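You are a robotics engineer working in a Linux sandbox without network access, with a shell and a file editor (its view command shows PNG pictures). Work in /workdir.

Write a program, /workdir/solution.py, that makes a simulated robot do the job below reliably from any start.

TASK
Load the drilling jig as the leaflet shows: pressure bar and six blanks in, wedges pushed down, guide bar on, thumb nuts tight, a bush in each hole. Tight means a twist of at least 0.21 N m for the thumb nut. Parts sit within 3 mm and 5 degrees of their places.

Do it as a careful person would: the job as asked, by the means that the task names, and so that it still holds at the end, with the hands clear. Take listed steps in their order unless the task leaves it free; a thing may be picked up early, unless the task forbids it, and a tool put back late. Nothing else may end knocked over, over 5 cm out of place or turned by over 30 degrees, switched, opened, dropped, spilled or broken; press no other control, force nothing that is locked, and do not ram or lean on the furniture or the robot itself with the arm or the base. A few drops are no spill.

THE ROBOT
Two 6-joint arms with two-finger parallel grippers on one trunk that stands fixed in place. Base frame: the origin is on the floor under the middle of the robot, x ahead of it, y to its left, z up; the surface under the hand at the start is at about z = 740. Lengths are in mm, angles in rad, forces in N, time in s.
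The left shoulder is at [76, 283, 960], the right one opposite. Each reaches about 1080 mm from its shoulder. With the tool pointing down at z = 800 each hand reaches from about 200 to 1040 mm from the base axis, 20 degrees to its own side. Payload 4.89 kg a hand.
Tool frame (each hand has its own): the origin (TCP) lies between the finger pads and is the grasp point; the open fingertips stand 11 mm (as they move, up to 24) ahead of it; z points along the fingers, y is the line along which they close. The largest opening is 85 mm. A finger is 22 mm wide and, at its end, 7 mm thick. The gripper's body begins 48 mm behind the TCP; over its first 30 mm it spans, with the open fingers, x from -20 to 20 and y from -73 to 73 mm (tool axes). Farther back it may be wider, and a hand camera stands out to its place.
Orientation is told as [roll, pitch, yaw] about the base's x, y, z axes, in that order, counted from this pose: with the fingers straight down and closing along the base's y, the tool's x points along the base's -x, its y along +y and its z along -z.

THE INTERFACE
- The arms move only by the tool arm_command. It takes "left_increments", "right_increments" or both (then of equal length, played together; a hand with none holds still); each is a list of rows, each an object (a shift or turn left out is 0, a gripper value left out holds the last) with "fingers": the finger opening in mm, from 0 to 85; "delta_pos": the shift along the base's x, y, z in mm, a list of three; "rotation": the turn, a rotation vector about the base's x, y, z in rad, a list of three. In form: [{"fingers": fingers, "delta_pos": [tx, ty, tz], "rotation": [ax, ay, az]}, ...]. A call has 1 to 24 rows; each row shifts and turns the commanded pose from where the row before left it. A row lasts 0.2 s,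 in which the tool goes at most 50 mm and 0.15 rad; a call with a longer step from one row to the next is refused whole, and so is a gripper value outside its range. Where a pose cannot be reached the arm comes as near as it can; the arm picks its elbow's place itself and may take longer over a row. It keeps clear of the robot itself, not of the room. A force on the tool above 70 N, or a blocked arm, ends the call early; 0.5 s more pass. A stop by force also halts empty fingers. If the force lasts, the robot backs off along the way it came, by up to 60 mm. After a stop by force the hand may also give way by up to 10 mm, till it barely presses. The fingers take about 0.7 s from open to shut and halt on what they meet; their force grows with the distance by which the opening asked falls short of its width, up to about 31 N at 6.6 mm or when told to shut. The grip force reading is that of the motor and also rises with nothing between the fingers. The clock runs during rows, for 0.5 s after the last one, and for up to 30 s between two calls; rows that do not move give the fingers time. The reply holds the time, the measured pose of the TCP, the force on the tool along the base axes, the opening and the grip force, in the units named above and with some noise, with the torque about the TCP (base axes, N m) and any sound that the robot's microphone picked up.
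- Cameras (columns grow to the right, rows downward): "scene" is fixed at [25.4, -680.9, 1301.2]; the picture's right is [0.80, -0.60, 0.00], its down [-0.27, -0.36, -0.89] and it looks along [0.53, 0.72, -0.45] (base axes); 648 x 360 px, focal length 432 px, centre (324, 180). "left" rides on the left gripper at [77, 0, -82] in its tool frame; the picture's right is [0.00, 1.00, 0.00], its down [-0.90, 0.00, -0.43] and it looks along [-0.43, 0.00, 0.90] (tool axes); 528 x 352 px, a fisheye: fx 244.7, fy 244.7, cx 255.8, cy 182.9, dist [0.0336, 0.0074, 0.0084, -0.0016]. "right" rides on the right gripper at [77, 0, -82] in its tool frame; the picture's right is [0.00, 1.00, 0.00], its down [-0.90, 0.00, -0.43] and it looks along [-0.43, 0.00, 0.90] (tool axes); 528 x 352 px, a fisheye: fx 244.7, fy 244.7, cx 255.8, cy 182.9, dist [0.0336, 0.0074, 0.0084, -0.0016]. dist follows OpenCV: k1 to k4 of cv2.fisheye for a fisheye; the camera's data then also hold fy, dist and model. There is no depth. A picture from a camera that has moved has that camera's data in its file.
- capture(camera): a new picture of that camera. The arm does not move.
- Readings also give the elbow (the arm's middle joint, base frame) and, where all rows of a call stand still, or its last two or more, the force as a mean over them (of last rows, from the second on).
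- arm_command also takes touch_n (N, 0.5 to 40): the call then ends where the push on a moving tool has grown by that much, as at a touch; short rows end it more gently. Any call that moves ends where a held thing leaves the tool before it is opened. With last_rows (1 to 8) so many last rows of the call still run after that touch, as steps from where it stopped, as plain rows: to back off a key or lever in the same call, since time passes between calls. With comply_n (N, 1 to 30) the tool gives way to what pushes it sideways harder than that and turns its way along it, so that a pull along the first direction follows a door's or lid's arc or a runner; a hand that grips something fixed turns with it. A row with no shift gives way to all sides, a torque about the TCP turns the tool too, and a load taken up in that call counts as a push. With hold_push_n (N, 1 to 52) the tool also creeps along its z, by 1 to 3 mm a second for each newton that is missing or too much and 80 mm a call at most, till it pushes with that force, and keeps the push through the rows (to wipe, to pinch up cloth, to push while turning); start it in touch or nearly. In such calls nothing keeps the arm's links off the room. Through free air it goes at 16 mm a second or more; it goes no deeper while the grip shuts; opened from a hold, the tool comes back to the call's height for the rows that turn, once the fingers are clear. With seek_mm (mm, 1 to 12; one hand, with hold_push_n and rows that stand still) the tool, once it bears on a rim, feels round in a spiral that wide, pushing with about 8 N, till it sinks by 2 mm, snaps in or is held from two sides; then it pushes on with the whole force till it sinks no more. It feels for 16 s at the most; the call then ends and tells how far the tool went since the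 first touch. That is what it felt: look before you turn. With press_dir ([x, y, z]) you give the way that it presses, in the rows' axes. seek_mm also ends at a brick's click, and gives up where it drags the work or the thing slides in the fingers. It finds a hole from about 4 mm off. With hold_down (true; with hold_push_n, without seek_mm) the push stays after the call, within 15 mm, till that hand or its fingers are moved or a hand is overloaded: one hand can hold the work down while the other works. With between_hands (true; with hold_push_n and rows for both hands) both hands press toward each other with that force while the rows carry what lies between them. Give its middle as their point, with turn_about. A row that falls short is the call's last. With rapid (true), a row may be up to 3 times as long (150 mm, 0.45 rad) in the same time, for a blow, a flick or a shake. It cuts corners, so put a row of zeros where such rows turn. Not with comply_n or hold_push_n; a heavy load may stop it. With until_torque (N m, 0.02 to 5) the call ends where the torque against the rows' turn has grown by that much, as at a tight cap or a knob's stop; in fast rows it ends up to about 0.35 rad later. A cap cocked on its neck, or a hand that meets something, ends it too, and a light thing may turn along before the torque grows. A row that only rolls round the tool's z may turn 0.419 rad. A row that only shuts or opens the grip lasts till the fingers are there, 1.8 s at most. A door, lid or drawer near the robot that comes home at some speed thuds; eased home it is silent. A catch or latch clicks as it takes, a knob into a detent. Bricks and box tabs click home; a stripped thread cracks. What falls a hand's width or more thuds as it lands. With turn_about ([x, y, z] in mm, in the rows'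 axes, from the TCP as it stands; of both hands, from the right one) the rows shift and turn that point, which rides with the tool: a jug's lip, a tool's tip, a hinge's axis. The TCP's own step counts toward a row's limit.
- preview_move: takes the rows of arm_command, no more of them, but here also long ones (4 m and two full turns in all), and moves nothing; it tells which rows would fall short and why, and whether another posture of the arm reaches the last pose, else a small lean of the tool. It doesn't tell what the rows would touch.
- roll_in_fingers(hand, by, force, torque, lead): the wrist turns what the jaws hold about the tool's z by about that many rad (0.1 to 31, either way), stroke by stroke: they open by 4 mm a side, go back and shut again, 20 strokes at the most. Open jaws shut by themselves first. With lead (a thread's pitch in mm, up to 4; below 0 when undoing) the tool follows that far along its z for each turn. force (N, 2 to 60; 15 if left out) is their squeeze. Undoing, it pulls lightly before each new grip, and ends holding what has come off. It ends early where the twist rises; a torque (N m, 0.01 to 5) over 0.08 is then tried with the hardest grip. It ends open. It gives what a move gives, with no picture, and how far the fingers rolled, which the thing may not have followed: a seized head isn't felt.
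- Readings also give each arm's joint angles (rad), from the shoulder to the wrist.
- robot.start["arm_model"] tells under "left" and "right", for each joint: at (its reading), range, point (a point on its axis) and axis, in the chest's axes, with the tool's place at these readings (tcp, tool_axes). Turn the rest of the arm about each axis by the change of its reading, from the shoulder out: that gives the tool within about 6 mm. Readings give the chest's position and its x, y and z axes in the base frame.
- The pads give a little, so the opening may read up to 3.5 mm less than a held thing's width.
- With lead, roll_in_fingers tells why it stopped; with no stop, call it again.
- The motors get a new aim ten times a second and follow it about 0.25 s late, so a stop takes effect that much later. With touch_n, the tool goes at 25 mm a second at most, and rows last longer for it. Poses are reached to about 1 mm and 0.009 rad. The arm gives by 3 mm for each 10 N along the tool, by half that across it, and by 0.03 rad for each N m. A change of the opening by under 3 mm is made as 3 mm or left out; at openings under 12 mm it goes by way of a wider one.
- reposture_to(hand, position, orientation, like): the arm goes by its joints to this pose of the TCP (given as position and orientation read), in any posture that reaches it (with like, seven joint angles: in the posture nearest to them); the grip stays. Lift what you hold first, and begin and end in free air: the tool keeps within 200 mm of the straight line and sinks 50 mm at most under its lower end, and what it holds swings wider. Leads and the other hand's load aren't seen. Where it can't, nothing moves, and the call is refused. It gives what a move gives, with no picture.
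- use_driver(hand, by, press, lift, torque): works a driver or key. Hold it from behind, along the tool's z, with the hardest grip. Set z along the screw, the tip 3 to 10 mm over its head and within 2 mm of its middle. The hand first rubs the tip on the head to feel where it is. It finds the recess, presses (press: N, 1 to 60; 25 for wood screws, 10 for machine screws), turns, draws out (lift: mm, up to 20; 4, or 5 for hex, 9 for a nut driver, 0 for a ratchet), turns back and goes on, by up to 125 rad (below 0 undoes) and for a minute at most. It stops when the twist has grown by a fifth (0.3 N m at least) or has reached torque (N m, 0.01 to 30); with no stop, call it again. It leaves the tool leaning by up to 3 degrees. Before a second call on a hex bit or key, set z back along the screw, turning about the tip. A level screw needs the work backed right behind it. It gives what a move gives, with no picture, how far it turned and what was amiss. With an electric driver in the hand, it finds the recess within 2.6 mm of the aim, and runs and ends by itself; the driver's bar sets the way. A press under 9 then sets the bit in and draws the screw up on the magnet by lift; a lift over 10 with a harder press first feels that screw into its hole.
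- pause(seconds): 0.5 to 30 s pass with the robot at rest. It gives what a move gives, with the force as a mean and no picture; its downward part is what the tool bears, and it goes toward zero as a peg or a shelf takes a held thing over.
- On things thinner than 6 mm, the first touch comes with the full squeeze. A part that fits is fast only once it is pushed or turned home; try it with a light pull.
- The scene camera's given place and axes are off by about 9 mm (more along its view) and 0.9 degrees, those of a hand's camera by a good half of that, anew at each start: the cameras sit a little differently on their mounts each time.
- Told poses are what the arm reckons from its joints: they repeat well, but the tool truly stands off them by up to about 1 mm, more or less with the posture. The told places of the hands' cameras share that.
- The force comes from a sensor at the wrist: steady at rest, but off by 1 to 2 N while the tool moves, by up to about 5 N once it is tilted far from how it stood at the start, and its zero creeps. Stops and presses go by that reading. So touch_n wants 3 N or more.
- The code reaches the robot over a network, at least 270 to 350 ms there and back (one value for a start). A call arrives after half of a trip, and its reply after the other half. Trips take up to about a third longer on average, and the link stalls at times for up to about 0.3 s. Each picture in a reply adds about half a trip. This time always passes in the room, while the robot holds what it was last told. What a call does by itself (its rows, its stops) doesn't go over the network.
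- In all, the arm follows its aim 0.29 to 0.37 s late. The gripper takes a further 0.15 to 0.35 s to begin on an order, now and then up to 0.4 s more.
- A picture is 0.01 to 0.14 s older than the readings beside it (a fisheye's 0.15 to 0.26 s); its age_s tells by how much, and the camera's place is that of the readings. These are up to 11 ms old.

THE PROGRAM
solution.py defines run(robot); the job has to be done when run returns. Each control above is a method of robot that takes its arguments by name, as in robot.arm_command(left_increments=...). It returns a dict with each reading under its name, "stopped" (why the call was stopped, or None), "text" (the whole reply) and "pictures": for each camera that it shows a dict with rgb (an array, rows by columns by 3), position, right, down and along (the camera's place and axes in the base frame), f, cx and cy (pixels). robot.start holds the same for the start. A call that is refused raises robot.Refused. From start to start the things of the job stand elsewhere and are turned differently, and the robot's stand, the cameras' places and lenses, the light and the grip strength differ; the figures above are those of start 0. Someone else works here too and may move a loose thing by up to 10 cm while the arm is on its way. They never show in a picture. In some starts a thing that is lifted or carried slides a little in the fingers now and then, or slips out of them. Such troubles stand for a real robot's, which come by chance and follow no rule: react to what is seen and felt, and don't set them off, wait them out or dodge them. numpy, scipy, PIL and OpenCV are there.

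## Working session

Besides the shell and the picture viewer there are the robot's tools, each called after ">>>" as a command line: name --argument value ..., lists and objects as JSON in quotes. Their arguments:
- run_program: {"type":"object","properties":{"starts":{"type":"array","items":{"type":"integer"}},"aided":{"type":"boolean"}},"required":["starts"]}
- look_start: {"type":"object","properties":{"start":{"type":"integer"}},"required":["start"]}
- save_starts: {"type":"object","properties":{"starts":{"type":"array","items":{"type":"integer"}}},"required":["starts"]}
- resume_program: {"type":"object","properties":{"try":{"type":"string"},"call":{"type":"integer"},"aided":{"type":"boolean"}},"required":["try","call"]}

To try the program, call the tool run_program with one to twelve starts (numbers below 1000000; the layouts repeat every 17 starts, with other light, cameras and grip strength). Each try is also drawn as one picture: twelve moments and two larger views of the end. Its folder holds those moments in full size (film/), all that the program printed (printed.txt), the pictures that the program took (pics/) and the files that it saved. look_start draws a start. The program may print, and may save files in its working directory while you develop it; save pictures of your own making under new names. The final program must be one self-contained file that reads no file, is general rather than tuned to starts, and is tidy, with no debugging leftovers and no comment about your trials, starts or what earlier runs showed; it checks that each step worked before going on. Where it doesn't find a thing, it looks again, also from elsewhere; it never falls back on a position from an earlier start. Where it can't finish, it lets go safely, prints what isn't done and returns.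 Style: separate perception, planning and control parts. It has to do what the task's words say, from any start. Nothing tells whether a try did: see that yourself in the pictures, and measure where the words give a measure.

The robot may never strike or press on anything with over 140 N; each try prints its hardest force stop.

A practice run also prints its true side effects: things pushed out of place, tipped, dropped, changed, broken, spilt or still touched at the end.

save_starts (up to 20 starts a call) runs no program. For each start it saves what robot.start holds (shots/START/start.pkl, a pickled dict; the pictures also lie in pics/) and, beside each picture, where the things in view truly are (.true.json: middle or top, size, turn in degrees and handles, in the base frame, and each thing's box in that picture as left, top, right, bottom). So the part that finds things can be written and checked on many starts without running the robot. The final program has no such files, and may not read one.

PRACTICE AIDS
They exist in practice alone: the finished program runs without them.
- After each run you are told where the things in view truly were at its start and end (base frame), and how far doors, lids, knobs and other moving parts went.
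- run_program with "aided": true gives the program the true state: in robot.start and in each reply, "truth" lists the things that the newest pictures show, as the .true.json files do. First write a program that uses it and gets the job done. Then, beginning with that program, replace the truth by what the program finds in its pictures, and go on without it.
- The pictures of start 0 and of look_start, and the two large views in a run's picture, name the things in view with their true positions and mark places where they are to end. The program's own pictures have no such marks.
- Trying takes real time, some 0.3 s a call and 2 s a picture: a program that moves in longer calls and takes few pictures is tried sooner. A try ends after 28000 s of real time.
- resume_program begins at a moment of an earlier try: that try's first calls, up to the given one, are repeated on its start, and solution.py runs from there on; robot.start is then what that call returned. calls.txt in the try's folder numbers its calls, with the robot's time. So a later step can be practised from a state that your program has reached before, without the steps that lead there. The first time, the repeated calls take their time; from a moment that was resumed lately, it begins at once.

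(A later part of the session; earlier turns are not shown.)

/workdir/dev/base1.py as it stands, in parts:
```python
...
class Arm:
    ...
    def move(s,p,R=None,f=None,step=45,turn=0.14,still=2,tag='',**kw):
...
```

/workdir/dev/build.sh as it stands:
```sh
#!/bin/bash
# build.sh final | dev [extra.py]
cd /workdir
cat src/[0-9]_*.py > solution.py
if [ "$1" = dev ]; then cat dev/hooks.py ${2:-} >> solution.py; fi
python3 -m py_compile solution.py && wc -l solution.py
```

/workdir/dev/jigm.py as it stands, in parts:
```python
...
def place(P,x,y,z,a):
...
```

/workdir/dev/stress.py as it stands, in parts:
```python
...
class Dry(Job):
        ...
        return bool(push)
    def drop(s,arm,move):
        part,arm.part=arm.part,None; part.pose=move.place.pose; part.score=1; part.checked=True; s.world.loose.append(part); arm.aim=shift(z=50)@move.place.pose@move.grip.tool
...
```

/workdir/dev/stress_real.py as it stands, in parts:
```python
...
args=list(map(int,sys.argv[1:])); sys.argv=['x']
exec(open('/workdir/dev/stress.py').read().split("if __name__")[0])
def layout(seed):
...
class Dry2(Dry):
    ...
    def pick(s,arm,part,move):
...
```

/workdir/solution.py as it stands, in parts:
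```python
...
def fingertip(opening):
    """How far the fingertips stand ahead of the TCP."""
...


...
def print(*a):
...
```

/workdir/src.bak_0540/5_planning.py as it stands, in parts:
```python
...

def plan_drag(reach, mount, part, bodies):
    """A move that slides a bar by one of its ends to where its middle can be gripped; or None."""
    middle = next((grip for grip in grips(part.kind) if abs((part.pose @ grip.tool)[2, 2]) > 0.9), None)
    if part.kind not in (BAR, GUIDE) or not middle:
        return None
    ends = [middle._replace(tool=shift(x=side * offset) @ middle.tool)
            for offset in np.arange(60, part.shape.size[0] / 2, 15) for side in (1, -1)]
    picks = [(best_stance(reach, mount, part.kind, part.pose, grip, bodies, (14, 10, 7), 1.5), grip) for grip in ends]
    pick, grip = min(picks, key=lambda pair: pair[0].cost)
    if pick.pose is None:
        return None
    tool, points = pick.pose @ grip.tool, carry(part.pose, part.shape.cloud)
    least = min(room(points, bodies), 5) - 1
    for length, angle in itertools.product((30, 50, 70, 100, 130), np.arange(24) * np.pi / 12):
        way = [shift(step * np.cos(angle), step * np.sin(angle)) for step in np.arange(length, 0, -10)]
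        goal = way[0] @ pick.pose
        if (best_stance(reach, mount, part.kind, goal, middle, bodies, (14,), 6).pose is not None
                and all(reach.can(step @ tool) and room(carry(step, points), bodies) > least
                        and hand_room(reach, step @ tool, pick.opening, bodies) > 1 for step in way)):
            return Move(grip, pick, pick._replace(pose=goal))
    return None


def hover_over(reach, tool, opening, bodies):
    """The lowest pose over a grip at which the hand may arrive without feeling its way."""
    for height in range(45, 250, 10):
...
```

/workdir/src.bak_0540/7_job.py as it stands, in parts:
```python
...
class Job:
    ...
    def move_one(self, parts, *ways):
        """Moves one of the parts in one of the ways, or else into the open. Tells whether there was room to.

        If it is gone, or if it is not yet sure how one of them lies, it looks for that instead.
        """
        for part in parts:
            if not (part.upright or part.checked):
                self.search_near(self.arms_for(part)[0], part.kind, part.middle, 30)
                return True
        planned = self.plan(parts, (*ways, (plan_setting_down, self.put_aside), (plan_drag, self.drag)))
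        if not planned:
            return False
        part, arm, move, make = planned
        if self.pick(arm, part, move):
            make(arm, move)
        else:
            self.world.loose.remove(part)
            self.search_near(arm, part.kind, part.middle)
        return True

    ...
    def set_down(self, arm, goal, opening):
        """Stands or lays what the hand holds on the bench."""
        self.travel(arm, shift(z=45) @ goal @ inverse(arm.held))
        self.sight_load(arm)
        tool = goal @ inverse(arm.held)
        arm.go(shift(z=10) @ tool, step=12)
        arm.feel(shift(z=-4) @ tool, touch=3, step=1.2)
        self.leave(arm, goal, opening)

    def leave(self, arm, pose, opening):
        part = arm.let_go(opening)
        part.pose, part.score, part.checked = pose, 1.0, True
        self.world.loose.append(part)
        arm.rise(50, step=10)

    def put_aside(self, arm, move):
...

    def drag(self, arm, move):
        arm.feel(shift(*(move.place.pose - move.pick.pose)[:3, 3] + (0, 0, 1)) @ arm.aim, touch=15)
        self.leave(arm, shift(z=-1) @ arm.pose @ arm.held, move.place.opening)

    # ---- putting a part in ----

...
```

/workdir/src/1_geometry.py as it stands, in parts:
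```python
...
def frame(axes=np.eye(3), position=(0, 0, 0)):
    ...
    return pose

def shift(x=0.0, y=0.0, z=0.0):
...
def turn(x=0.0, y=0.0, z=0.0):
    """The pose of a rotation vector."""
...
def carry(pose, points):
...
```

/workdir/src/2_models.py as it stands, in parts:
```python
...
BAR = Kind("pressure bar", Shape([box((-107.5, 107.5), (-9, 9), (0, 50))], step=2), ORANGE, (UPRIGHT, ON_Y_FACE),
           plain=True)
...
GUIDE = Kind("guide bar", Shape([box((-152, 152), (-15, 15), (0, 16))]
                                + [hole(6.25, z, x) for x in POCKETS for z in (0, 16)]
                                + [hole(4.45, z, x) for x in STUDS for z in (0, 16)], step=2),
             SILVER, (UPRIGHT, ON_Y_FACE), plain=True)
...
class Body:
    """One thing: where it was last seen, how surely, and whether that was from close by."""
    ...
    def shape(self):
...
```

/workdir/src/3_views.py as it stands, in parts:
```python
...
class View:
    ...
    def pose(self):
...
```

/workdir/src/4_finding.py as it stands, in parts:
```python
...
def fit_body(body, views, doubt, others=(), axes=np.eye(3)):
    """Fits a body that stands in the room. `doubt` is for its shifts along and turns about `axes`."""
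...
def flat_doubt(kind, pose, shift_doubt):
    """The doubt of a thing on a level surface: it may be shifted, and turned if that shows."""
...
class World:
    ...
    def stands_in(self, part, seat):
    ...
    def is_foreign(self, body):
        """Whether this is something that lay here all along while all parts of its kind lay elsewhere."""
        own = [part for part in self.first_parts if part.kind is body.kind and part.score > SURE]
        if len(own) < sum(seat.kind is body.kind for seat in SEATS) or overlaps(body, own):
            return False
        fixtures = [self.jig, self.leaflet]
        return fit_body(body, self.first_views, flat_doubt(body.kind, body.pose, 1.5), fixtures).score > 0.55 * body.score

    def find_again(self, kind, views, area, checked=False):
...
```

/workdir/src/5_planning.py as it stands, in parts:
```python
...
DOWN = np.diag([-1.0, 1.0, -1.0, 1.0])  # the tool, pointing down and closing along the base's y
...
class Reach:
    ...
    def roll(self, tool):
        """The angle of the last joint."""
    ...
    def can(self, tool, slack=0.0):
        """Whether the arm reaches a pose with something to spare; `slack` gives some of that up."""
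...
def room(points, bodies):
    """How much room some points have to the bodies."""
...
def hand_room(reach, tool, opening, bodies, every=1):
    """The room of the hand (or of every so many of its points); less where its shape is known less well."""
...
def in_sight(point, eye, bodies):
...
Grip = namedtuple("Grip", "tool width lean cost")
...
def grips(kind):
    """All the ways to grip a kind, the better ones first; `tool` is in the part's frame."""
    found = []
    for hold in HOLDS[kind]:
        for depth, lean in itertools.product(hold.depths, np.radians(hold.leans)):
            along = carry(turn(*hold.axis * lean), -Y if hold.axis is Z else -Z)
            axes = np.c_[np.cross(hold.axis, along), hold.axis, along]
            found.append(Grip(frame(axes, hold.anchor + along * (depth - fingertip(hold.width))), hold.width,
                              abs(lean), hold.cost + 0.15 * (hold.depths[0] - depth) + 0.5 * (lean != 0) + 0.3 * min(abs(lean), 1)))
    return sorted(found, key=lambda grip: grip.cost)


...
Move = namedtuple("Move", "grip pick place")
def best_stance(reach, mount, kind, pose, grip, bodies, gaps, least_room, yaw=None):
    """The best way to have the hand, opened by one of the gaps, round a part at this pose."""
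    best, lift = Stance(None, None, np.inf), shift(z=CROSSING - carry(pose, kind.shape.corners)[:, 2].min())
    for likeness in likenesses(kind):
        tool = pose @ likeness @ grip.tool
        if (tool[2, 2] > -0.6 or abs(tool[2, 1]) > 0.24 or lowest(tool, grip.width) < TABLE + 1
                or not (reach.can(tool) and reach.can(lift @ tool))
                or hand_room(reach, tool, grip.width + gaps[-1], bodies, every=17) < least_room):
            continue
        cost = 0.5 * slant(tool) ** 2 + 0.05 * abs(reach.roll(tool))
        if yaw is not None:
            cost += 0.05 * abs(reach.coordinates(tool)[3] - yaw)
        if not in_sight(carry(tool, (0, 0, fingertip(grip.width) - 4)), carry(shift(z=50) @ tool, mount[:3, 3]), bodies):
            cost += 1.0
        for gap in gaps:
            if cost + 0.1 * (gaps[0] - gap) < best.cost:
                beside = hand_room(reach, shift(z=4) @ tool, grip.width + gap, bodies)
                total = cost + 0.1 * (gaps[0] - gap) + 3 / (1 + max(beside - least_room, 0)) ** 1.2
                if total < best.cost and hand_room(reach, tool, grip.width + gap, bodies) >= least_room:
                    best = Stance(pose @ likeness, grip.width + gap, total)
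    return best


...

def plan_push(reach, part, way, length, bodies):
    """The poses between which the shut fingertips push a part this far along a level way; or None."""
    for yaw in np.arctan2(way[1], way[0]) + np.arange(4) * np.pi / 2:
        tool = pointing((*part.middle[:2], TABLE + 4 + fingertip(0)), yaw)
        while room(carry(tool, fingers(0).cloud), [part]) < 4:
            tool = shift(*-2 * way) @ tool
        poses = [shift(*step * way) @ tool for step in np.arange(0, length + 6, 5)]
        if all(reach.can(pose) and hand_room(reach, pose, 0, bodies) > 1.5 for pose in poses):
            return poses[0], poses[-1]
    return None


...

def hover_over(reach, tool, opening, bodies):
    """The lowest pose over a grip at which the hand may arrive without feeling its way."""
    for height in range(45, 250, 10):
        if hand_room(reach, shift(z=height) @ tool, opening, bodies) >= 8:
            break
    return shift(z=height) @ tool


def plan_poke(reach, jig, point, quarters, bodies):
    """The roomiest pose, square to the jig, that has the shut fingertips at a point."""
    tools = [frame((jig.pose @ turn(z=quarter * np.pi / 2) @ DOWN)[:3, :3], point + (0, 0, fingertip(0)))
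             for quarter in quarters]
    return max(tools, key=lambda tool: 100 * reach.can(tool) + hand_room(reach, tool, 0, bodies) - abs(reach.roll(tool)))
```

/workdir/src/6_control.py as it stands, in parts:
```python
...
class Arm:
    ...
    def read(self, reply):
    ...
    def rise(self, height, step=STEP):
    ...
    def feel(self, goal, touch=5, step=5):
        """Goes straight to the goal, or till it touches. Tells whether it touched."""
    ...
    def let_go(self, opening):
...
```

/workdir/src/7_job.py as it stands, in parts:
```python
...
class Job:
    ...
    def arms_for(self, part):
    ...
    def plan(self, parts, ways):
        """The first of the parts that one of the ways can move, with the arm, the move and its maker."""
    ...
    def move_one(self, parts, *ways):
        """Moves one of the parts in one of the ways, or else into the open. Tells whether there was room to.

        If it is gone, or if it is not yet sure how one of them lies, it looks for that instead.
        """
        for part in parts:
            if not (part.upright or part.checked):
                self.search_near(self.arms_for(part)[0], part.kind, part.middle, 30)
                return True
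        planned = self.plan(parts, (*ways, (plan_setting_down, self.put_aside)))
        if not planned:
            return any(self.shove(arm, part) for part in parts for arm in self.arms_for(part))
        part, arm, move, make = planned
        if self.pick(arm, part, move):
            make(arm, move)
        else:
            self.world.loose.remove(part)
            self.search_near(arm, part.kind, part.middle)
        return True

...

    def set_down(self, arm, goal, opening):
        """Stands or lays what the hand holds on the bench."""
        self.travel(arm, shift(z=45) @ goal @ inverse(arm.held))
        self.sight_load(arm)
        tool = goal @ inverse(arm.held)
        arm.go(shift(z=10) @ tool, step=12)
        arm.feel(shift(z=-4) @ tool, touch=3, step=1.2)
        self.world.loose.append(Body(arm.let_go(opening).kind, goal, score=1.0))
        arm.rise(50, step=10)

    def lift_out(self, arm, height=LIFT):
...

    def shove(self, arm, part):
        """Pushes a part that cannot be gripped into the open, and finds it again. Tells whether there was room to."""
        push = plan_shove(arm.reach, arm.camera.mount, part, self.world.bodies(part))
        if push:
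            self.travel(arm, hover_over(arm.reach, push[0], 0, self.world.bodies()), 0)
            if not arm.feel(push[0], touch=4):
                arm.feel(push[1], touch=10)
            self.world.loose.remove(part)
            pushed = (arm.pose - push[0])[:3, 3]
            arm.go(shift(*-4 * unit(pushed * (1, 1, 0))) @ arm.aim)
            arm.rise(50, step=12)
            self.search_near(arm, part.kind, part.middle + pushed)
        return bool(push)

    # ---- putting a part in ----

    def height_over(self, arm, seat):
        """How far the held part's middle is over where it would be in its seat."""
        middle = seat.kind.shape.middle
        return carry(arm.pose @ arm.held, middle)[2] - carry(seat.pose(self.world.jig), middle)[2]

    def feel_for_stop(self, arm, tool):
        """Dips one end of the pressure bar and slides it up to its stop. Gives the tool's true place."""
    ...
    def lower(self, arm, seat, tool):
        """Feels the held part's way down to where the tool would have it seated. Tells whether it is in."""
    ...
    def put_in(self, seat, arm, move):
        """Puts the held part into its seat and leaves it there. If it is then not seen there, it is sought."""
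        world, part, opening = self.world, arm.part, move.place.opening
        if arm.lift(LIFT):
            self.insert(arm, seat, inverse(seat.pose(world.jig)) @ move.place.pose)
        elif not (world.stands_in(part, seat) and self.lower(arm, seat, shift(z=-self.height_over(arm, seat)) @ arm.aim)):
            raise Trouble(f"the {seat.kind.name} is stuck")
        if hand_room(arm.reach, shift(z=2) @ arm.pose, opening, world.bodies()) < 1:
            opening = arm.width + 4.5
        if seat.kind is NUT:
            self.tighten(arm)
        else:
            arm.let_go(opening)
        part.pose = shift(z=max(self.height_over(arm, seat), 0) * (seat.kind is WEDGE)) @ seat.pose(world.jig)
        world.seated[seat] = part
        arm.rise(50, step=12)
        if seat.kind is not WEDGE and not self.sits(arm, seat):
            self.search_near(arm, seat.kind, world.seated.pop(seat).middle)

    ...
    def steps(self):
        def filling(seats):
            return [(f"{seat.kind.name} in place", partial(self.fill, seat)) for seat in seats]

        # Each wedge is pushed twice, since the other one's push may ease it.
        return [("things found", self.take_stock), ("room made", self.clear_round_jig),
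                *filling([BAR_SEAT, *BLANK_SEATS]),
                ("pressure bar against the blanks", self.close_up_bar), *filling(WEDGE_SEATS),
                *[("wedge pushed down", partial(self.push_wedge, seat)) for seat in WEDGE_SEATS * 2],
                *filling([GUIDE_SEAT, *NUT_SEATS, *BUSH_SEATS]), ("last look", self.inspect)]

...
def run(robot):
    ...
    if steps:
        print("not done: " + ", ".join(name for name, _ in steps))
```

View /tmp/sh.png

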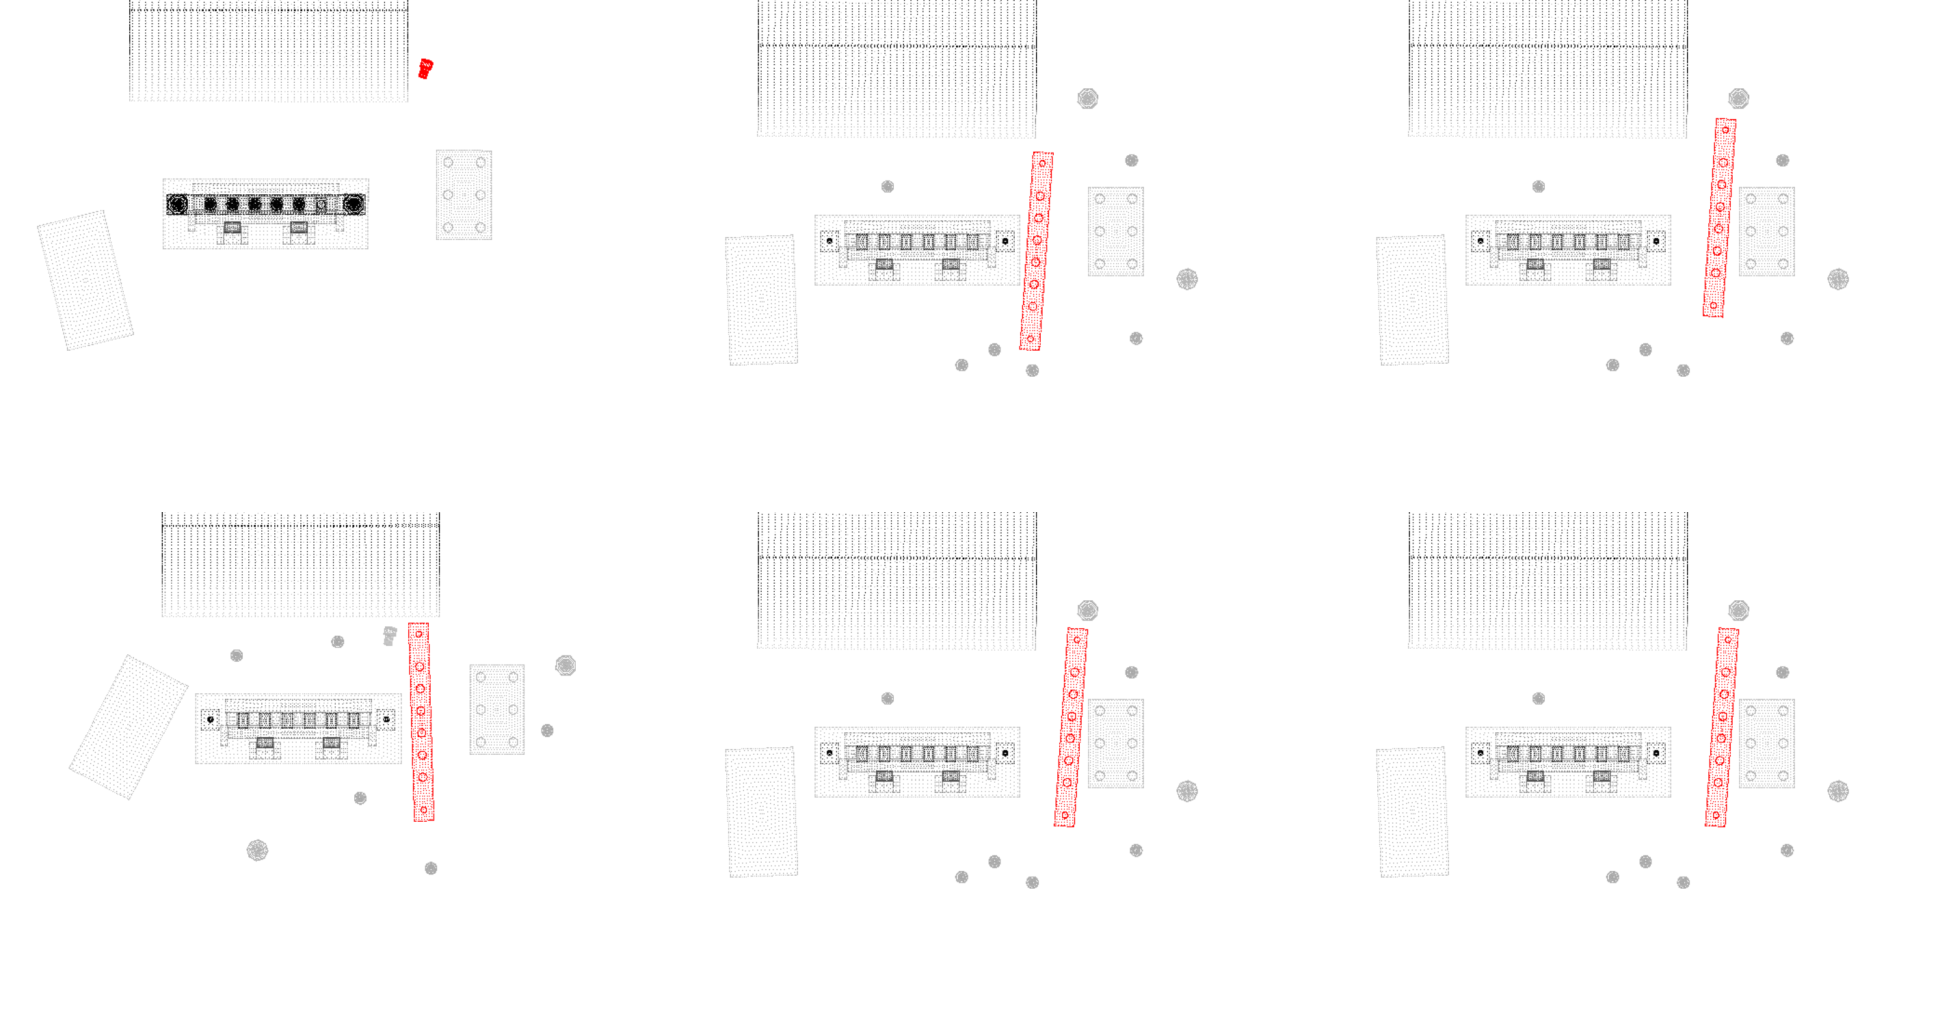

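```bash
cd /workdir; pkill -f stress_real; cp -r src src.bak_0930; python3 - <<'EOF'
import re
p=open('src/5_planning.py').read(); old=open('src.bak_0540/5_planning.py').read()
drag=old[old.index('def plan_drag'):old.index('def hover_over')]
p=p[:p.index('def plan_push')]+drag+p[p.index('def hover_over'):]
open('src/5_planning.py','w').write(p)
j=open('src/7_job.py').read()
j=j.replace('''        planned = self.plan(parts, (*ways, (plan_setting_down, self.put_aside)))
        if not planned:
            return any(self.shove(arm, part) for part in parts for arm in self.arms_for(part))
''','''        planned = self.plan(parts, (*ways, (plan_setting_down, self.put_aside), (plan_drag, self.drag)))
        if not planned:
            return False
''')
a=j.index('    def shove(self'); b=j.index('    # ---- putting a part in')
j=j[:a]+'''    def drag(self, arm, move):
        arm.feel(shift(*(move.place.pose - move.pick.pose)[:3, 3] + (0, 0, 1)) @ arm.aim, touch=15)
        self.leave(arm, shift(z=-1) @ arm.pose @ arm.held, move.place.opening)

'''+j[b:]
j=j.replace('''        self.world.loose.append(Body(arm.let_go(opening).kind, goal, score=1.0))
        arm.rise(50, step=10)
''','''        self.leave(arm, goal, opening)
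''')
j=j.replace('''    def set_down(self''','''    def leave(self, arm, pose, opening):
        """Lets go of a part that is on the bench at this pose."""
        self.world.loose.append(Body(arm.let_go(opening).kind, pose, score=1.0))
        arm.rise(50, step=10)

    def set_down(self''')
open('src/7_job.py','w').write(j)
s=open('dev/stress.py').read()
a=s.index("    def shove("); b=s.index("    def drop(")
s=s[:a]+"    def drag(s,arm,move): s.notes.append(f'DRAG {(move.place.pose-move.pick.pose)[:3,3].round()}'); s.drop(arm,move)\n"+s[b:]
open('dev/stress.py','w').write(s)
EOF
export OMP_NUM_THREADS=1 OPENBLAS_NUM_THREADS=1; python3 dev/stress_real.py 153 272 294 306 108 122 123 125 54 | cut -c1-200 & M=0 python3 dev/stress.py 156 257 265 71 | cut -c1-200;  python3 dev/stress.py 303 350 322 482 | cut -c1-200; wait
```

```text
156 FAIL bush in place: there is no room to grip the bush [694. -85.] up0.2 gap10 ['aside thum', 'aside thum', 'aside thum', 'aside bush', 'aside bush', 'aside bush'] 20s
257 FAIL bush in place: there is no room to grip the bush [ 781. -257.] up0.2 gap12 ['aside thum'] 13s
265 FAIL guide bar in place: there is no room to grip the guide bar [709. -66.] up1.0 gap6 ['aside bush'] 7s
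71 FAIL pressure bar in place: there is no room to grip the pressure bar [621. 206.] up1.0 gap1 ['aside thum'] 2s
153 FAIL guide bar in place: there is no room to grip the guide bar [ 621. -164.] up1.0 gap6 ['moved pres', 'moved guid'] 3s
272 ok ['moved guid', 'DRAG [26. 15.  0.]', 'moved bush', 'aside bush'] 8s
294 ok ['moved bush', 'moved guid', 'DRAG [-48. -13.   0.]', 'aside bush', 'aside bush'] 17s
306 ok ['moved pres', 'moved guid', 'DRAG [21. 21.  0.]', 'moved bush', 'aside bush', 'aside bush'] 11s
108 ok ['moved pres', 'moved guid', 'DRAG [21. 21.  0.]', 'moved bush', 'aside bush'] 10s
122 ok ['moved guid', 'DRAG [48. 13.  0.]', 'moved thum', 'moved bush', 'aside bush', 'aside bush'] 9s
123 ok ['moved bush', 'moved pres', 'moved guid', 'DRAG [26. 15.  0.]', 'moved thum'] 7s
125 ok ['moved guid', 'DRAG [43. 25.  0.]', 'moved bush', 'aside bush'] 9s
54 ok ['moved pres', 'moved guid', 'DRAG [26. 15.  0.]', 'moved bush', 'aside bush'] 7s
303 ok ['moved bush', 'aside bush', 'aside bush'] 12s
350 FAIL bush in place: there is no room to grip the bush [ 809. -124.] up0.2 gap26 ['moved bush'] 11s
322 FAIL bush in place: there is no room to grip the bush [549.  93.] up0.2 gap8 ['aside thum', 'aside thum', 'aside bush', 'moved bush'] 26s
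482 FAIL bush in place: there is no room to grip the bush [752. -78.] up0.2 gap9 ['aside thum', 'aside thum', 'moved bush'] 15s
```

```bash
cd /workdir; python3 - <<'EOF'
p=open('src/5_planning.py').read()
new='''def plan_drag(reach, mount, part, bodies):
    """A move that slides a bar by one of its ends to where it can be gripped near its middle; or None."""
    usual = [grip for grip in grips(part.kind) if grip.cost < 1.5 and (part.pose @ grip.tool)[2, 2] < -0.9]
    if part.kind not in (BAR, GUIDE) or not usual:
        return None
    ends = [usual[0]._replace(tool=shift(x=side * offset) @ usual[0].tool)
            for offset in np.arange(60, part.shape.size[0] / 2, 15) for side in (1, -1)]
    picks = [(best_stance(reach, mount, part.kind, part.pose, grip, bodies, (14, 10, 7), 1.5), grip) for grip in ends]
    pick, end = min(picks, key=lambda pair: pair[0].cost)
    if pick.pose is None:
        return None
    tool, points = pick.pose @ end.tool, carry(part.pose, part.shape.cloud)
    least = min(room(points, bodies), 5) - 1
    for length, angle in itertools.product((30, 50, 70, 100, 130), np.arange(24) * np.pi / 12):
        way = [shift(step * np.cos(angle), step * np.sin(angle)) for step in np.arange(length, 0, -10)]
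        goal = way[0] @ pick.pose
        if (all(reach.can(step @ tool) and room(carry(step, points), bodies) > least
                and hand_room(reach, step @ tool, pick.opening, bodies) > 1 for step in way)
                and any(best_stance(reach, mount, part.kind, goal, grip, bodies, (14,), 5).pose is not None
                        for grip in usual)):
            return Move(end, pick, pick._replace(pose=goal))
    return None


'''
p=p[:p.index('def plan_drag')]+new+p[p.index('def hover_over'):]
open('src/5_planning.py','w').write(p)
EOF
export OMP_NUM_THREADS=1 OPENBLAS_NUM_THREADS=1; python3 dev/stress_real.py 153 272 294 306 108 | cut -c1-200 &  python3 dev/stress_real.py 122 123 125 54 | cut -c1-200; wait; awk 'length>120 {print FILENAME": "FNR": "length}' src/*.py; python3 -m pyflakes --version; grep -n "field\b" src/*.py | head
```

```text
122 ok ['moved guid', 'DRAG [26. 15.  0.]', 'moved thum', 'moved bush', 'aside bush', 'aside bush'] 10s
123 ok ['moved bush', 'moved pres', 'moved guid', 'DRAG [26. 15.  0.]', 'moved thum'] 8s
125 ok ['moved guid', 'DRAG [21. 21.  0.]', 'moved bush', 'aside bush'] 10s
54 ok ['moved pres', 'moved guid', 'DRAG [26. 15.  0.]', 'moved bush', 'aside bush'] 7s
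153 ok ['moved pres', 'moved guid', 'DRAG [-15. -26.   0.]', 'moved bush', 'aside bush'] 9s
272 ok ['moved guid', 'DRAG [26. 15.  0.]', 'moved bush', 'aside bush'] 8s
294 ok ['moved bush', 'moved guid', 'DRAG [-26. -15.   0.]', 'aside bush', 'aside bush'] 18s
306 ok ['moved pres', 'moved guid', 'DRAG [21. 21.  0.]', 'moved bush', 'aside bush', 'aside bush'] 11s
108 ok ['moved pres', 'moved guid', 'DRAG [21. 21.  0.]', 'moved bush', 'aside bush'] 10s
src/4_finding.py: 215: 122
src/5_planning.py: 153: 132
src/5_planning.py: 183: 121
src/5_planning.py: 278: 121
src/7_job.py: 308: 122
src/1_geometry.py:8:from dataclasses import dataclass, field, replace
src/3_views.py:25:def edge_field(image, floor):
src/3_views.py:108:        return edge_field(self.image, 3 * self.grain)
src/3_views.py:131:        return edge_field(self.coloured(colour), 0.08)
src/3_views.py:225:            field = sample(cv2.GaussianBlur(view.edges, (0, 0), blur), pixels + np.moveaxis(motion @ tries.T, -1, 0))
src/3_views.py:226:            score += (field * doubled(normals[few])).sum(2) @ weights[few] * few.step
src/3_views.py:258:            along = [(sample(field, pixels[None])[0] * doubled(normals)).sum(1) for field in fields]
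src/4_finding.py:19:        edges = edge_field(sample(view.image, pixels), 3 * view.grain)
src/4_finding.py:34:    edges = edge_field(inside, 0.3)
python3.13: No module named pyflakes
```

```bash
cd /workdir; python3 - <<'EOF'
def sub(f,a,b):
    s=open(f).read(); assert s.count(a)==1,(f,a,s.count(a)); open(f,'w').write(s.replace(a,b))
sub('src/1_geometry.py','dataclass, field, replace','dataclass, replace')
sub('src/4_finding.py','''        fixtures = [self.jig, self.leaflet]
        return fit_body(body, self.first_views, flat_doubt(body.kind, body.pose, 1.5), fixtures).score > 0.55 * body.score
''','''        earlier = fit_body(body, self.first_views, flat_doubt(body.kind, body.pose, 1.5), [self.jig, self.leaflet])
        return earlier.score > 0.55 * body.score
''')
sub('src/5_planning.py','''            found.append(Grip(frame(axes, hold.anchor + along * (depth - fingertip(hold.width))), hold.width,
                              abs(lean), hold.cost + 0.15 * (hold.depths[0] - depth) + 0.5 * (lean != 0) + 0.3 * min(abs(lean), 1)))
''','''            tool = frame(axes, hold.anchor + along * (depth - fingertip(hold.width)))
            cost = hold.cost + 0.15 * (hold.depths[0] - depth) + 0.5 * (lean != 0) + 0.3 * min(abs(lean), 1)
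            found.append(Grip(tool, hold.width, abs(lean), cost))
''')
sub('src/5_planning.py','''        if not in_sight(carry(tool, (0, 0, fingertip(grip.width) - 4)), carry(shift(z=50) @ tool, mount[:3, 3]), bodies):
''','''        pads, eye = carry(tool, (0, 0, fingertip(grip.width) - 4)), carry(shift(z=50) @ tool, mount[:3, 3])
        if not in_sight(pads, eye, bodies):
''')
sub('src/5_planning.py','''    tools = [frame((jig.pose @ turn(z=quarter * np.pi / 2) @ DOWN)[:3, :3], point + (0, 0, fingertip(0)))
             for quarter in quarters]
    return max(tools, key=lambda tool: 100 * reach.can(tool) + hand_room(reach, tool, 0, bodies) - abs(reach.roll(tool)))
''','''    def merit(tool):
        return 100 * reach.can(tool) + hand_room(reach, tool, 0, bodies) - abs(reach.roll(tool))

    return max((frame((jig.pose @ turn(z=quarter * np.pi / 2) @ DOWN)[:3, :3], point + (0, 0, fingertip(0)))
                for quarter in quarters), key=merit)
''')
sub('src/7_job.py','''        elif not (world.stands_in(part, seat) and self.lower(arm, seat, shift(z=-self.height_over(arm, seat)) @ arm.aim)):
''','''        elif not (world.stands_in(part, seat)
                  and self.lower(arm, seat, shift(z=-self.height_over(arm, seat)) @ arm.aim)):
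''')
sub('src/7_job.py','''", ".join(name for name, _ in steps))''','''", ".join(dict.fromkeys(name for name, _ in steps)))''')
sub('src/7_job.py','''        return [("things found", self.take_stock),''','''        return [("things found", self.take_stock),''')
EOF
dev/build.sh final; python3 - <<'EOF'
import ast,collections,re
src=open('/workdir/solution.py').read(); t=ast.parse(src)
words=collections.Counter(re.findall(r'[A-Za-z_]\w*',src))
defs=set()
for n in ast.walk(t):
    if isinstance(n,(ast.FunctionDef,ast.ClassDef)): defs.add(n.name)
    if isinstance(n,ast.Name) and isinstance(n.ctx,ast.Store): defs.add(n.id)
    if isinstance(n,ast.Attribute) and isinstance(n.ctx,ast.Store): defs.add(n.attr)
    if isinstance(n,ast.alias): defs.add(n.asname or n.name)
print('once:',[d for d in defs if words[d]<2])
for f in ast.walk(t):
    if isinstance(f,ast.FunctionDef):
        loads={n.id for n in ast.walk(f) if isinstance(n,ast.Name) and isinstance(n.ctx,ast.Load)}
        un=[a.arg for a in f.args.args if a.arg not in loads and a.arg!='self']+[n.id for n in ast.walk(f) if isinstance(n,ast.Name) and isinstance(n.ctx,ast.Store) and n.id not in loads and n.id!='_']
        if un: print(f.name,un)
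print([i for i,l in enumerate(src.split('\n')) if len(l)>120])
EOF
dev/build.sh dev
```

```text
1774 solution.py
once: ['run']
[]
1879 solution.py
```

>>> run_program --starts '[56,61,44,42,55,50]' --aided true

```text
start 56: the program ran to its end; ended at 1324 s after 412 calls; force stops 0; side effects: none; picture: runs/049_start56/film.png
truly, at the start (base frame, mm): pressure bar middle [409.0, -104.0, 765.0], turned 174.0 degrees; guide bar middle [672.0, -249.0, 748.0], turned 2.0 degrees; slat blank middle [625.0, 289.0, 806.0], turned -117.0 degrees; slat blank middle [668.0, 267.0, 806.0], turned -117.0 degrees; slat blank middle [710.0, 245.0, 806.0], turned -117.0 degrees; slat blank middle [753.0, 223.0, 806.0], turned -117.0 degrees; slat blank middle [685.0, 195.0, 806.0], turned -117.0 degrees; slat blank middle [727.0, 173.0, 806.0], turned -117.0 degrees; clamping wedge middle [599.0, 239.0, 786.0], turned -117.0 degrees; clamping wedge middle [642.0, 217.0, 786.0], turned -117.0 degrees; drill bush middle [807.0, -91.0, 753.0], turned 173.0 degrees; drill bush middle [671.0, -413.0, 753.0], turned -92.0 degrees; drill bush middle [459.0, -234.0, 753.0], turned 174.0 degrees; drill bush middle [567.0, -125.0, 753.0], turned 55.0 degrees; drill bush middle [758.0, -182.0, 753.0], turned 86.0 degrees; drill bush middle [786.0, 65.0, 753.0], turned -56.0 degrees
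truly, at the end (base frame, mm): pressure bar middle [667.0, -30.0, 785.0], turned -90.0 degrees; guide bar middle [689.0, -31.0, 888.0], turned 90.0 degrees; slat blank middle [688.0, 55.0, 820.0], turned -90.0 degrees; slat blank middle [688.0, 21.0, 820.0], turned -90.0 degrees; slat blank middle [688.0, -47.0, 820.0], turned -90.0 degrees; slat blank middle [688.0, -115.0, 820.0], turned -90.0 degrees; slat blank middle [688.0, -13.0, 820.0], turned -90.0 degrees; slat blank middle [688.0, -81.0, 820.0], turned -90.0 degrees; clamping wedge middle [653.0, -82.0, 806.0], turned -90.0 degrees; clamping wedge middle [653.0, 21.0, 806.0], turned -90.0 degrees; drill bush middle [689.0, -48.0, 894.0], turned 162.0 degrees; drill bush middle [689.0, -82.0, 894.0], turned -121.0 degrees; drill bush middle [689.0, -116.0, 894.0], turned -145.0 degrees; drill bush middle [689.0, -14.0, 894.0], turned 73.0 degrees; drill bush middle [689.0, 54.0, 894.0], turned 131.0 degrees; drill bush middle [689.0, 20.0, 894.0], turned -37.0 degrees
412 end; cpu 96 seated 18

start 61: the program ran to its end; ended at 1468 s after 438 calls; force stops 0; side effects: none; picture: runs/049_start61/film.png
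truly, at the start (base frame, mm): pressure bar middle [537.0, 10.0, 765.0], turned -90.0 degrees; guide bar middle [463.0, -41.0, 748.0], turned -88.0 degrees; slat blank middle [493.0, 293.0, 806.0], turned -91.0 degrees; slat blank middle [541.0, 291.0, 806.0], turned -91.0 degrees; slat blank middle [589.0, 290.0, 806.0], turned -91.0 degrees; slat blank middle [637.0, 289.0, 806.0], turned -91.0 degrees; slat blank middle [587.0, 234.0, 806.0], turned -91.0 degrees; slat blank middle [635.0, 233.0, 806.0], turned -91.0 degrees; clamping wedge middle [491.0, 237.0, 786.0], turned -91.0 degrees; clamping wedge middle [539.0, 235.0, 786.0], turned -91.0 degrees; drill bush middle [645.0, -188.0, 753.0], turned -32.0 degrees; drill bush middle [810.0, -335.0, 753.0], turned -68.0 degrees; drill bush middle [815.0, -162.0, 753.0], turned 162.0 degrees; drill bush middle [708.0, 29.0, 753.0], turned -37.0 degrees; drill bush middle [718.0, -187.0, 753.0], turned -160.0 degrees; thumb nut middle [469.0, -404.0, 750.0], turned 64.0 degrees
truly, at the end (base frame, mm): pressure bar middle [617.0, 20.0, 785.0], turned -90.0 degrees; guide bar middle [638.0, 20.0, 888.0], turned -90.0 degrees; slat blank middle [638.0, -31.0, 820.0], turned -90.0 degrees; slat blank middle [638.0, 71.0, 820.0], turned -90.0 degrees; slat blank middle [638.0, 37.0, 820.0], turned -90.0 degrees; slat blank middle [638.0, 105.0, 820.0], turned -90.0 degrees; slat blank middle [638.0, 3.0, 820.0], turned -90.0 degrees; slat blank middle [638.0, -65.0, 820.0], turned -90.0 degrees; clamping wedge middle [603.0, -31.0, 806.0], turned -90.0 degrees; clamping wedge middle [603.0, 71.0, 806.0], turned -90.0 degrees; drill bush middle [638.0, 37.0, 894.0], turned -41.0 degrees; drill bush middle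 [637.0, -65.0, 894.0], turned -36.0 degrees; drill bush middle [637.0, -31.0, 894.0], turned 173.0 degrees; drill bush middle [638.0, 71.0, 894.0], turned 138.0 degrees; drill bush middle [638.0, 105.0, 894.0], turned 27.0 degrees; drill bush middle [638.0, 3.0, 894.0], turned -62.0 degrees
438 end; cpu 92 seated 18

start 44: the program ran to its end; ended at 1572 s after 475 calls; force stops 0; side effects: none; picture: runs/049_start44/film.png
truly, at the start (base frame, mm): pressure bar middle [537.0, 9.0, 765.0], turned -90.0 degrees; guide bar middle [463.0, -41.0, 748.0], turned -88.0 degrees; slat blank middle [493.0, 292.0, 806.0], turned -91.0 degrees; slat blank middle [541.0, 291.0, 806.0], turned -91.0 degrees; slat blank middle [589.0, 290.0, 806.0], turned -91.0 degrees; slat blank middle [637.0, 289.0, 806.0], turned -91.0 degrees; slat blank middle [587.0, 234.0, 806.0], turned -91.0 degrees; slat blank middle [635.0, 233.0, 806.0], turned -91.0 degrees; clamping wedge middle [491.0, 236.0, 786.0], turned -91.0 degrees; clamping wedge middle [539.0, 235.0, 786.0], turned -91.0 degrees; drill bush middle [645.0, -188.0, 753.0], turned -32.0 degrees; drill bush middle [810.0, -335.0, 753.0], turned -68.0 degrees; drill bush middle [815.0, -163.0, 753.0], turned 162.0 degrees; drill bush middle [697.0, -85.0, 748.0], turned 85.0 degrees; drill bush middle [708.0, 29.0, 753.0], turned -37.0 degrees; drill bush middle [718.0, -187.0, 753.0], turned -160.0 degrees
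truly, at the end (base frame, mm): pressure bar middle [617.0, 19.0, 785.0], turned -90.0 degrees; guide bar middle [638.0, 20.0, 888.0], turned -90.0 degrees; slat blank middle [638.0, -31.0, 820.0], turned -90.0 degrees; slat blank middle [638.0, 71.0, 820.0], turned -90.0 degrees; slat blank middle [638.0, 37.0, 820.0], turned -90.0 degrees; slat blank middle [638.0, 105.0, 820.0], turned -90.0 degrees; slat blank middle [638.0, 3.0, 820.0], turned -90.0 degrees; slat blank middle [638.0, -65.0, 820.0], turned -90.0 degrees; clamping wedge middle [603.0, -31.0, 806.0], turned -90.0 degrees; clamping wedge middle [603.0, 71.0, 806.0], turned -90.0 degrees; drill bush middle [638.0, 72.0, 895.0], turned -21.0 degrees; drill bush middle [638.0, -30.0, 894.0], turned 39.0 degrees; drill bush middle [638.0, 3.0, 894.0], turned -131.0 degrees; drill bush middle [697.0, -85.0, 748.0], turned 85.0 degrees; drill bush middle [637.0, 105.0, 894.0], turned -27.0 degrees; drill bush middle [638.0, 38.0, 895.0], turned -92.0 degrees
473 trouble: there is no room to grip the bush
473 trouble: there is no room to grip the bush
473 trouble: there is no room to grip the bush
473 trouble: there is no room to grip the bush
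473 trouble: there is no room to grip the bush
475 not done: bush in place, last look
475 end; cpu 120 seated 17

start 42: the program ran to its end; ended at 1362 s after 422 calls; force stops 0; side effects: none; picture: runs/049_start42/film.png
truly, at the start (base frame, mm): pressure bar middle [493.0, 74.0, 765.0], turned -84.0 degrees; guide bar middle [608.0, -205.0, 748.0], turned 0.0 degrees; slat blank middle [475.0, 343.0, 806.0], turned -109.0 degrees; slat blank middle [520.0, 327.0, 806.0], turned -109.0 degrees; slat blank middle [566.0, 311.0, 806.0], turned -109.0 degrees; slat blank middle [611.0, 295.0, 806.0], turned -109.0 degrees; slat blank middle [547.0, 258.0, 806.0], turned -109.0 degrees; slat blank middle [592.0, 242.0, 806.0], turned -109.0 degrees; clamping wedge middle [457.0, 290.0, 786.0], turned -109.0 degrees; clamping wedge middle [502.0, 274.0, 786.0], turned -109.0 degrees; drill bush middle [481.0, -397.0, 753.0], turned 8.0 degrees; drill bush middle [626.0, -383.0, 753.0], turned 105.0 degrees; drill bush middle [396.0, -50.0, 753.0], turned 44.0 degrees; drill bush middle [552.0, -35.0, 748.0], turned 82.0 degrees; drill bush middle [528.0, -93.0, 753.0], turned -49.0 degrees; drill bush middle [369.0, -288.0, 753.0], turned 119.0 degrees
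truly, at the end (base frame, mm): pressure bar middle [617.0, 19.0, 785.0], turned -90.0 degrees; guide bar middle [639.0, 20.0, 888.0], turned 90.0 degrees; slat blank middle [638.0, -65.0, 820.0], turned -90.0 degrees; slat blank middle [638.0, 105.0, 820.0], turned -90.0 degrees; slat blank middle [638.0, 71.0, 820.0], turned -90.0 degrees; slat blank middle [638.0, 3.0, 820.0], turned -90.0 degrees; slat blank middle [638.0, 37.0, 820.0], turned -90.0 degrees; slat blank middle [638.0, -31.0, 820.0], turned -90.0 degrees; clamping wedge middle [603.0, -31.0, 806.0], turned -90.0 degrees; clamping wedge middle [603.0, 71.0, 806.0], turned -90.0 degrees; drill bush middle [639.0, 72.0, 894.0], turned 136.0 degrees; drill bush middle [639.0, -30.0, 894.0], turned -138.0 degrees; drill bush middle [639.0, 38.0, 894.0], turned 63.0 degrees; drill bush middle [638.0, 4.0, 894.0], turned 129.0 degrees; drill bush middle [639.0, 106.0, 894.0], turned -51.0 degrees; drill bush middle [639.0, -64.0, 894.0], turned -133.0 degrees
422 end; cpu 91 seated 18

start 55: the program ran to its end; ended at 1172 s after 351 calls; force stops 0; side effects: none; picture: runs/049_start55/film.png
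truly, at the start (base frame, mm): pressure bar middle [437.0, -106.0, 765.0], turned 178.0 degrees; guide bar middle [628.0, -240.0, 748.0], turned 0.0 degrees; slat blank middle [430.0, 261.0, 806.0], turned -85.0 degrees; slat blank middle [478.0, 264.0, 806.0], turned -85.0 degrees; slat blank middle [526.0, 268.0, 806.0], turned -85.0 degrees; slat blank middle [574.0, 272.0, 806.0], turned -85.0 degrees; slat blank middle [530.0, 213.0, 806.0], turned -85.0 degrees; slat blank middle [578.0, 216.0, 806.0], turned -85.0 degrees; clamping wedge middle [435.0, 205.0, 786.0], turned -85.0 degrees; clamping wedge middle [482.0, 209.0, 786.0], turned -85.0 degrees; drill bush middle [888.0, -325.0, 753.0], turned -24.0 degrees; drill bush middle [776.0, -189.0, 753.0], turned 153.0 degrees; drill bush middle [733.0, -149.0, 753.0], turned 138.0 degrees; drill bush middle [570.0, -404.0, 753.0], turned 79.0 degrees; drill bush middle [716.0, -22.0, 753.0], turned 136.0 degrees; drill bush middle [343.0, -254.0, 753.0], turned -73.0 degrees
truly, at the end (base frame, mm): pressure bar middle [617.0, -30.0, 785.0], turned -90.0 degrees; guide bar middle [638.0, -30.0, 888.0], turned 90.0 degrees; slat blank middle [638.0, -115.0, 820.0], turned -90.0 degrees; slat blank middle [638.0, -81.0, 820.0], turned -90.0 degrees; slat blank middle [638.0, -13.0, 820.0], turned -90.0 degrees; slat blank middle [638.0, 55.0, 820.0], turned -90.0 degrees; slat blank middle [638.0, 21.0, 820.0], turned -90.0 degrees; slat blank middle [638.0, -47.0, 820.0], turned -90.0 degrees; clamping wedge middle [603.0, 20.0, 806.0], turned -90.0 degrees; clamping wedge middle [603.0, -82.0, 806.0], turned -90.0 degrees; drill bush middle [639.0, -82.0, 894.0], turned 26.0 degrees; drill bush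 middle [639.0, -47.0, 894.0], turned 178.0 degrees; drill bush middle [639.0, 55.0, 894.0], turned 38.0 degrees; drill bush middle [638.0, -14.0, 894.0], turned 136.0 degrees; drill bush middle [712.0, -106.0, 749.0], turned 179.0 degrees; drill bush middle [638.0, 21.0, 894.0], turned -33.0 degrees
349 trouble: there is no room to grip the bush
349 trouble: there is no room to grip the bush
349 trouble: there is no room to grip the bush
349 trouble: there is no room to grip the bush
349 trouble: there is no room to grip the bush
351 not done: bush in place, last look
351 end; cpu 96 seated 17

start 50: the program ran to its end; ended at 1872 s after 646 calls; force stops 0; side effects: none; picture: runs/049_start50/film.png
truly, at the start (base frame, mm): pressure bar middle [405.0, 60.0, 765.0], turned 8.0 degrees; guide bar middle [619.0, -150.0, 748.0], turned 2.0 degrees; slat blank middle [503.0, 335.0, 806.0], turned -81.0 degrees; slat blank middle [550.0, 342.0, 806.0], turned -81.0 degrees; slat blank middle [598.0, 350.0, 806.0], turned -81.0 degrees; slat blank middle [645.0, 357.0, 806.0], turned -81.0 degrees; slat blank middle [606.0, 294.0, 806.0], turned -81.0 degrees; slat blank middle [654.0, 302.0, 806.0], turned -81.0 degrees; clamping wedge middle [511.0, 279.0, 786.0], turned -81.0 degrees; clamping wedge middle [559.0, 287.0, 786.0], turned -81.0 degrees; drill bush middle [600.0, -323.0, 753.0], turned 177.0 degrees; drill bush middle [542.0, -240.0, 753.0], turned -57.0 degrees; drill bush middle [763.0, 71.0, 753.0], turned -116.0 degrees; drill bush middle [406.0, -44.0, 753.0], turned 160.0 degrees; drill bush middle [578.0, -360.0, 753.0], turned 112.0 degrees; drill bush middle [758.0, -305.0, 753.0], turned -21.0 degrees
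truly, at the end (base frame, mm): pressure bar middle [617.0, 70.0, 785.0], turned 90.0 degrees; guide bar middle [638.0, 70.0, 888.0], turned 90.0 degrees; slat blank middle [638.0, -15.0, 820.0], turned -90.0 degrees; slat blank middle [638.0, 87.0, 820.0], turned -90.0 degrees; slat blank middle [638.0, 155.0, 820.0], turned -90.0 degrees; slat blank middle [638.0, 121.0, 820.0], turned -90.0 degrees; slat blank middle [638.0, 19.0, 820.0], turned -90.0 degrees; slat blank middle [638.0, 53.0, 820.0], turned -90.0 degrees; clamping wedge middle [603.0, 19.0, 806.0], turned -90.0 degrees; clamping wedge middle [603.0, 121.0, 805.0], turned -90.0 degrees; drill bush middle [600.0, -337.0, 748.0], turned 178.0 degrees; drill bush middle [637.0, 87.0, 894.0], turned 41.0 degrees; drill bush middle [637.0, 155.0, 894.0], turned -126.0 degrees; drill bush middle [637.0, 121.0, 895.0], turned 169.0 degrees; drill bush middle [638.0, 53.0, 894.0], turned 150.0 degrees; drill bush middle [637.0, 19.0, 894.0], turned 58.0 degrees
47 trouble: the right hand does not hold the pressure bar as it should
351 trouble: the right hand does not hold the bush as it should
428 trouble: no bush is to be found
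482 trouble: no bush is to be found
536 trouble: no bush is to be found
646 not done: bush in place, last look
646 end; cpu 170 seated 17
```

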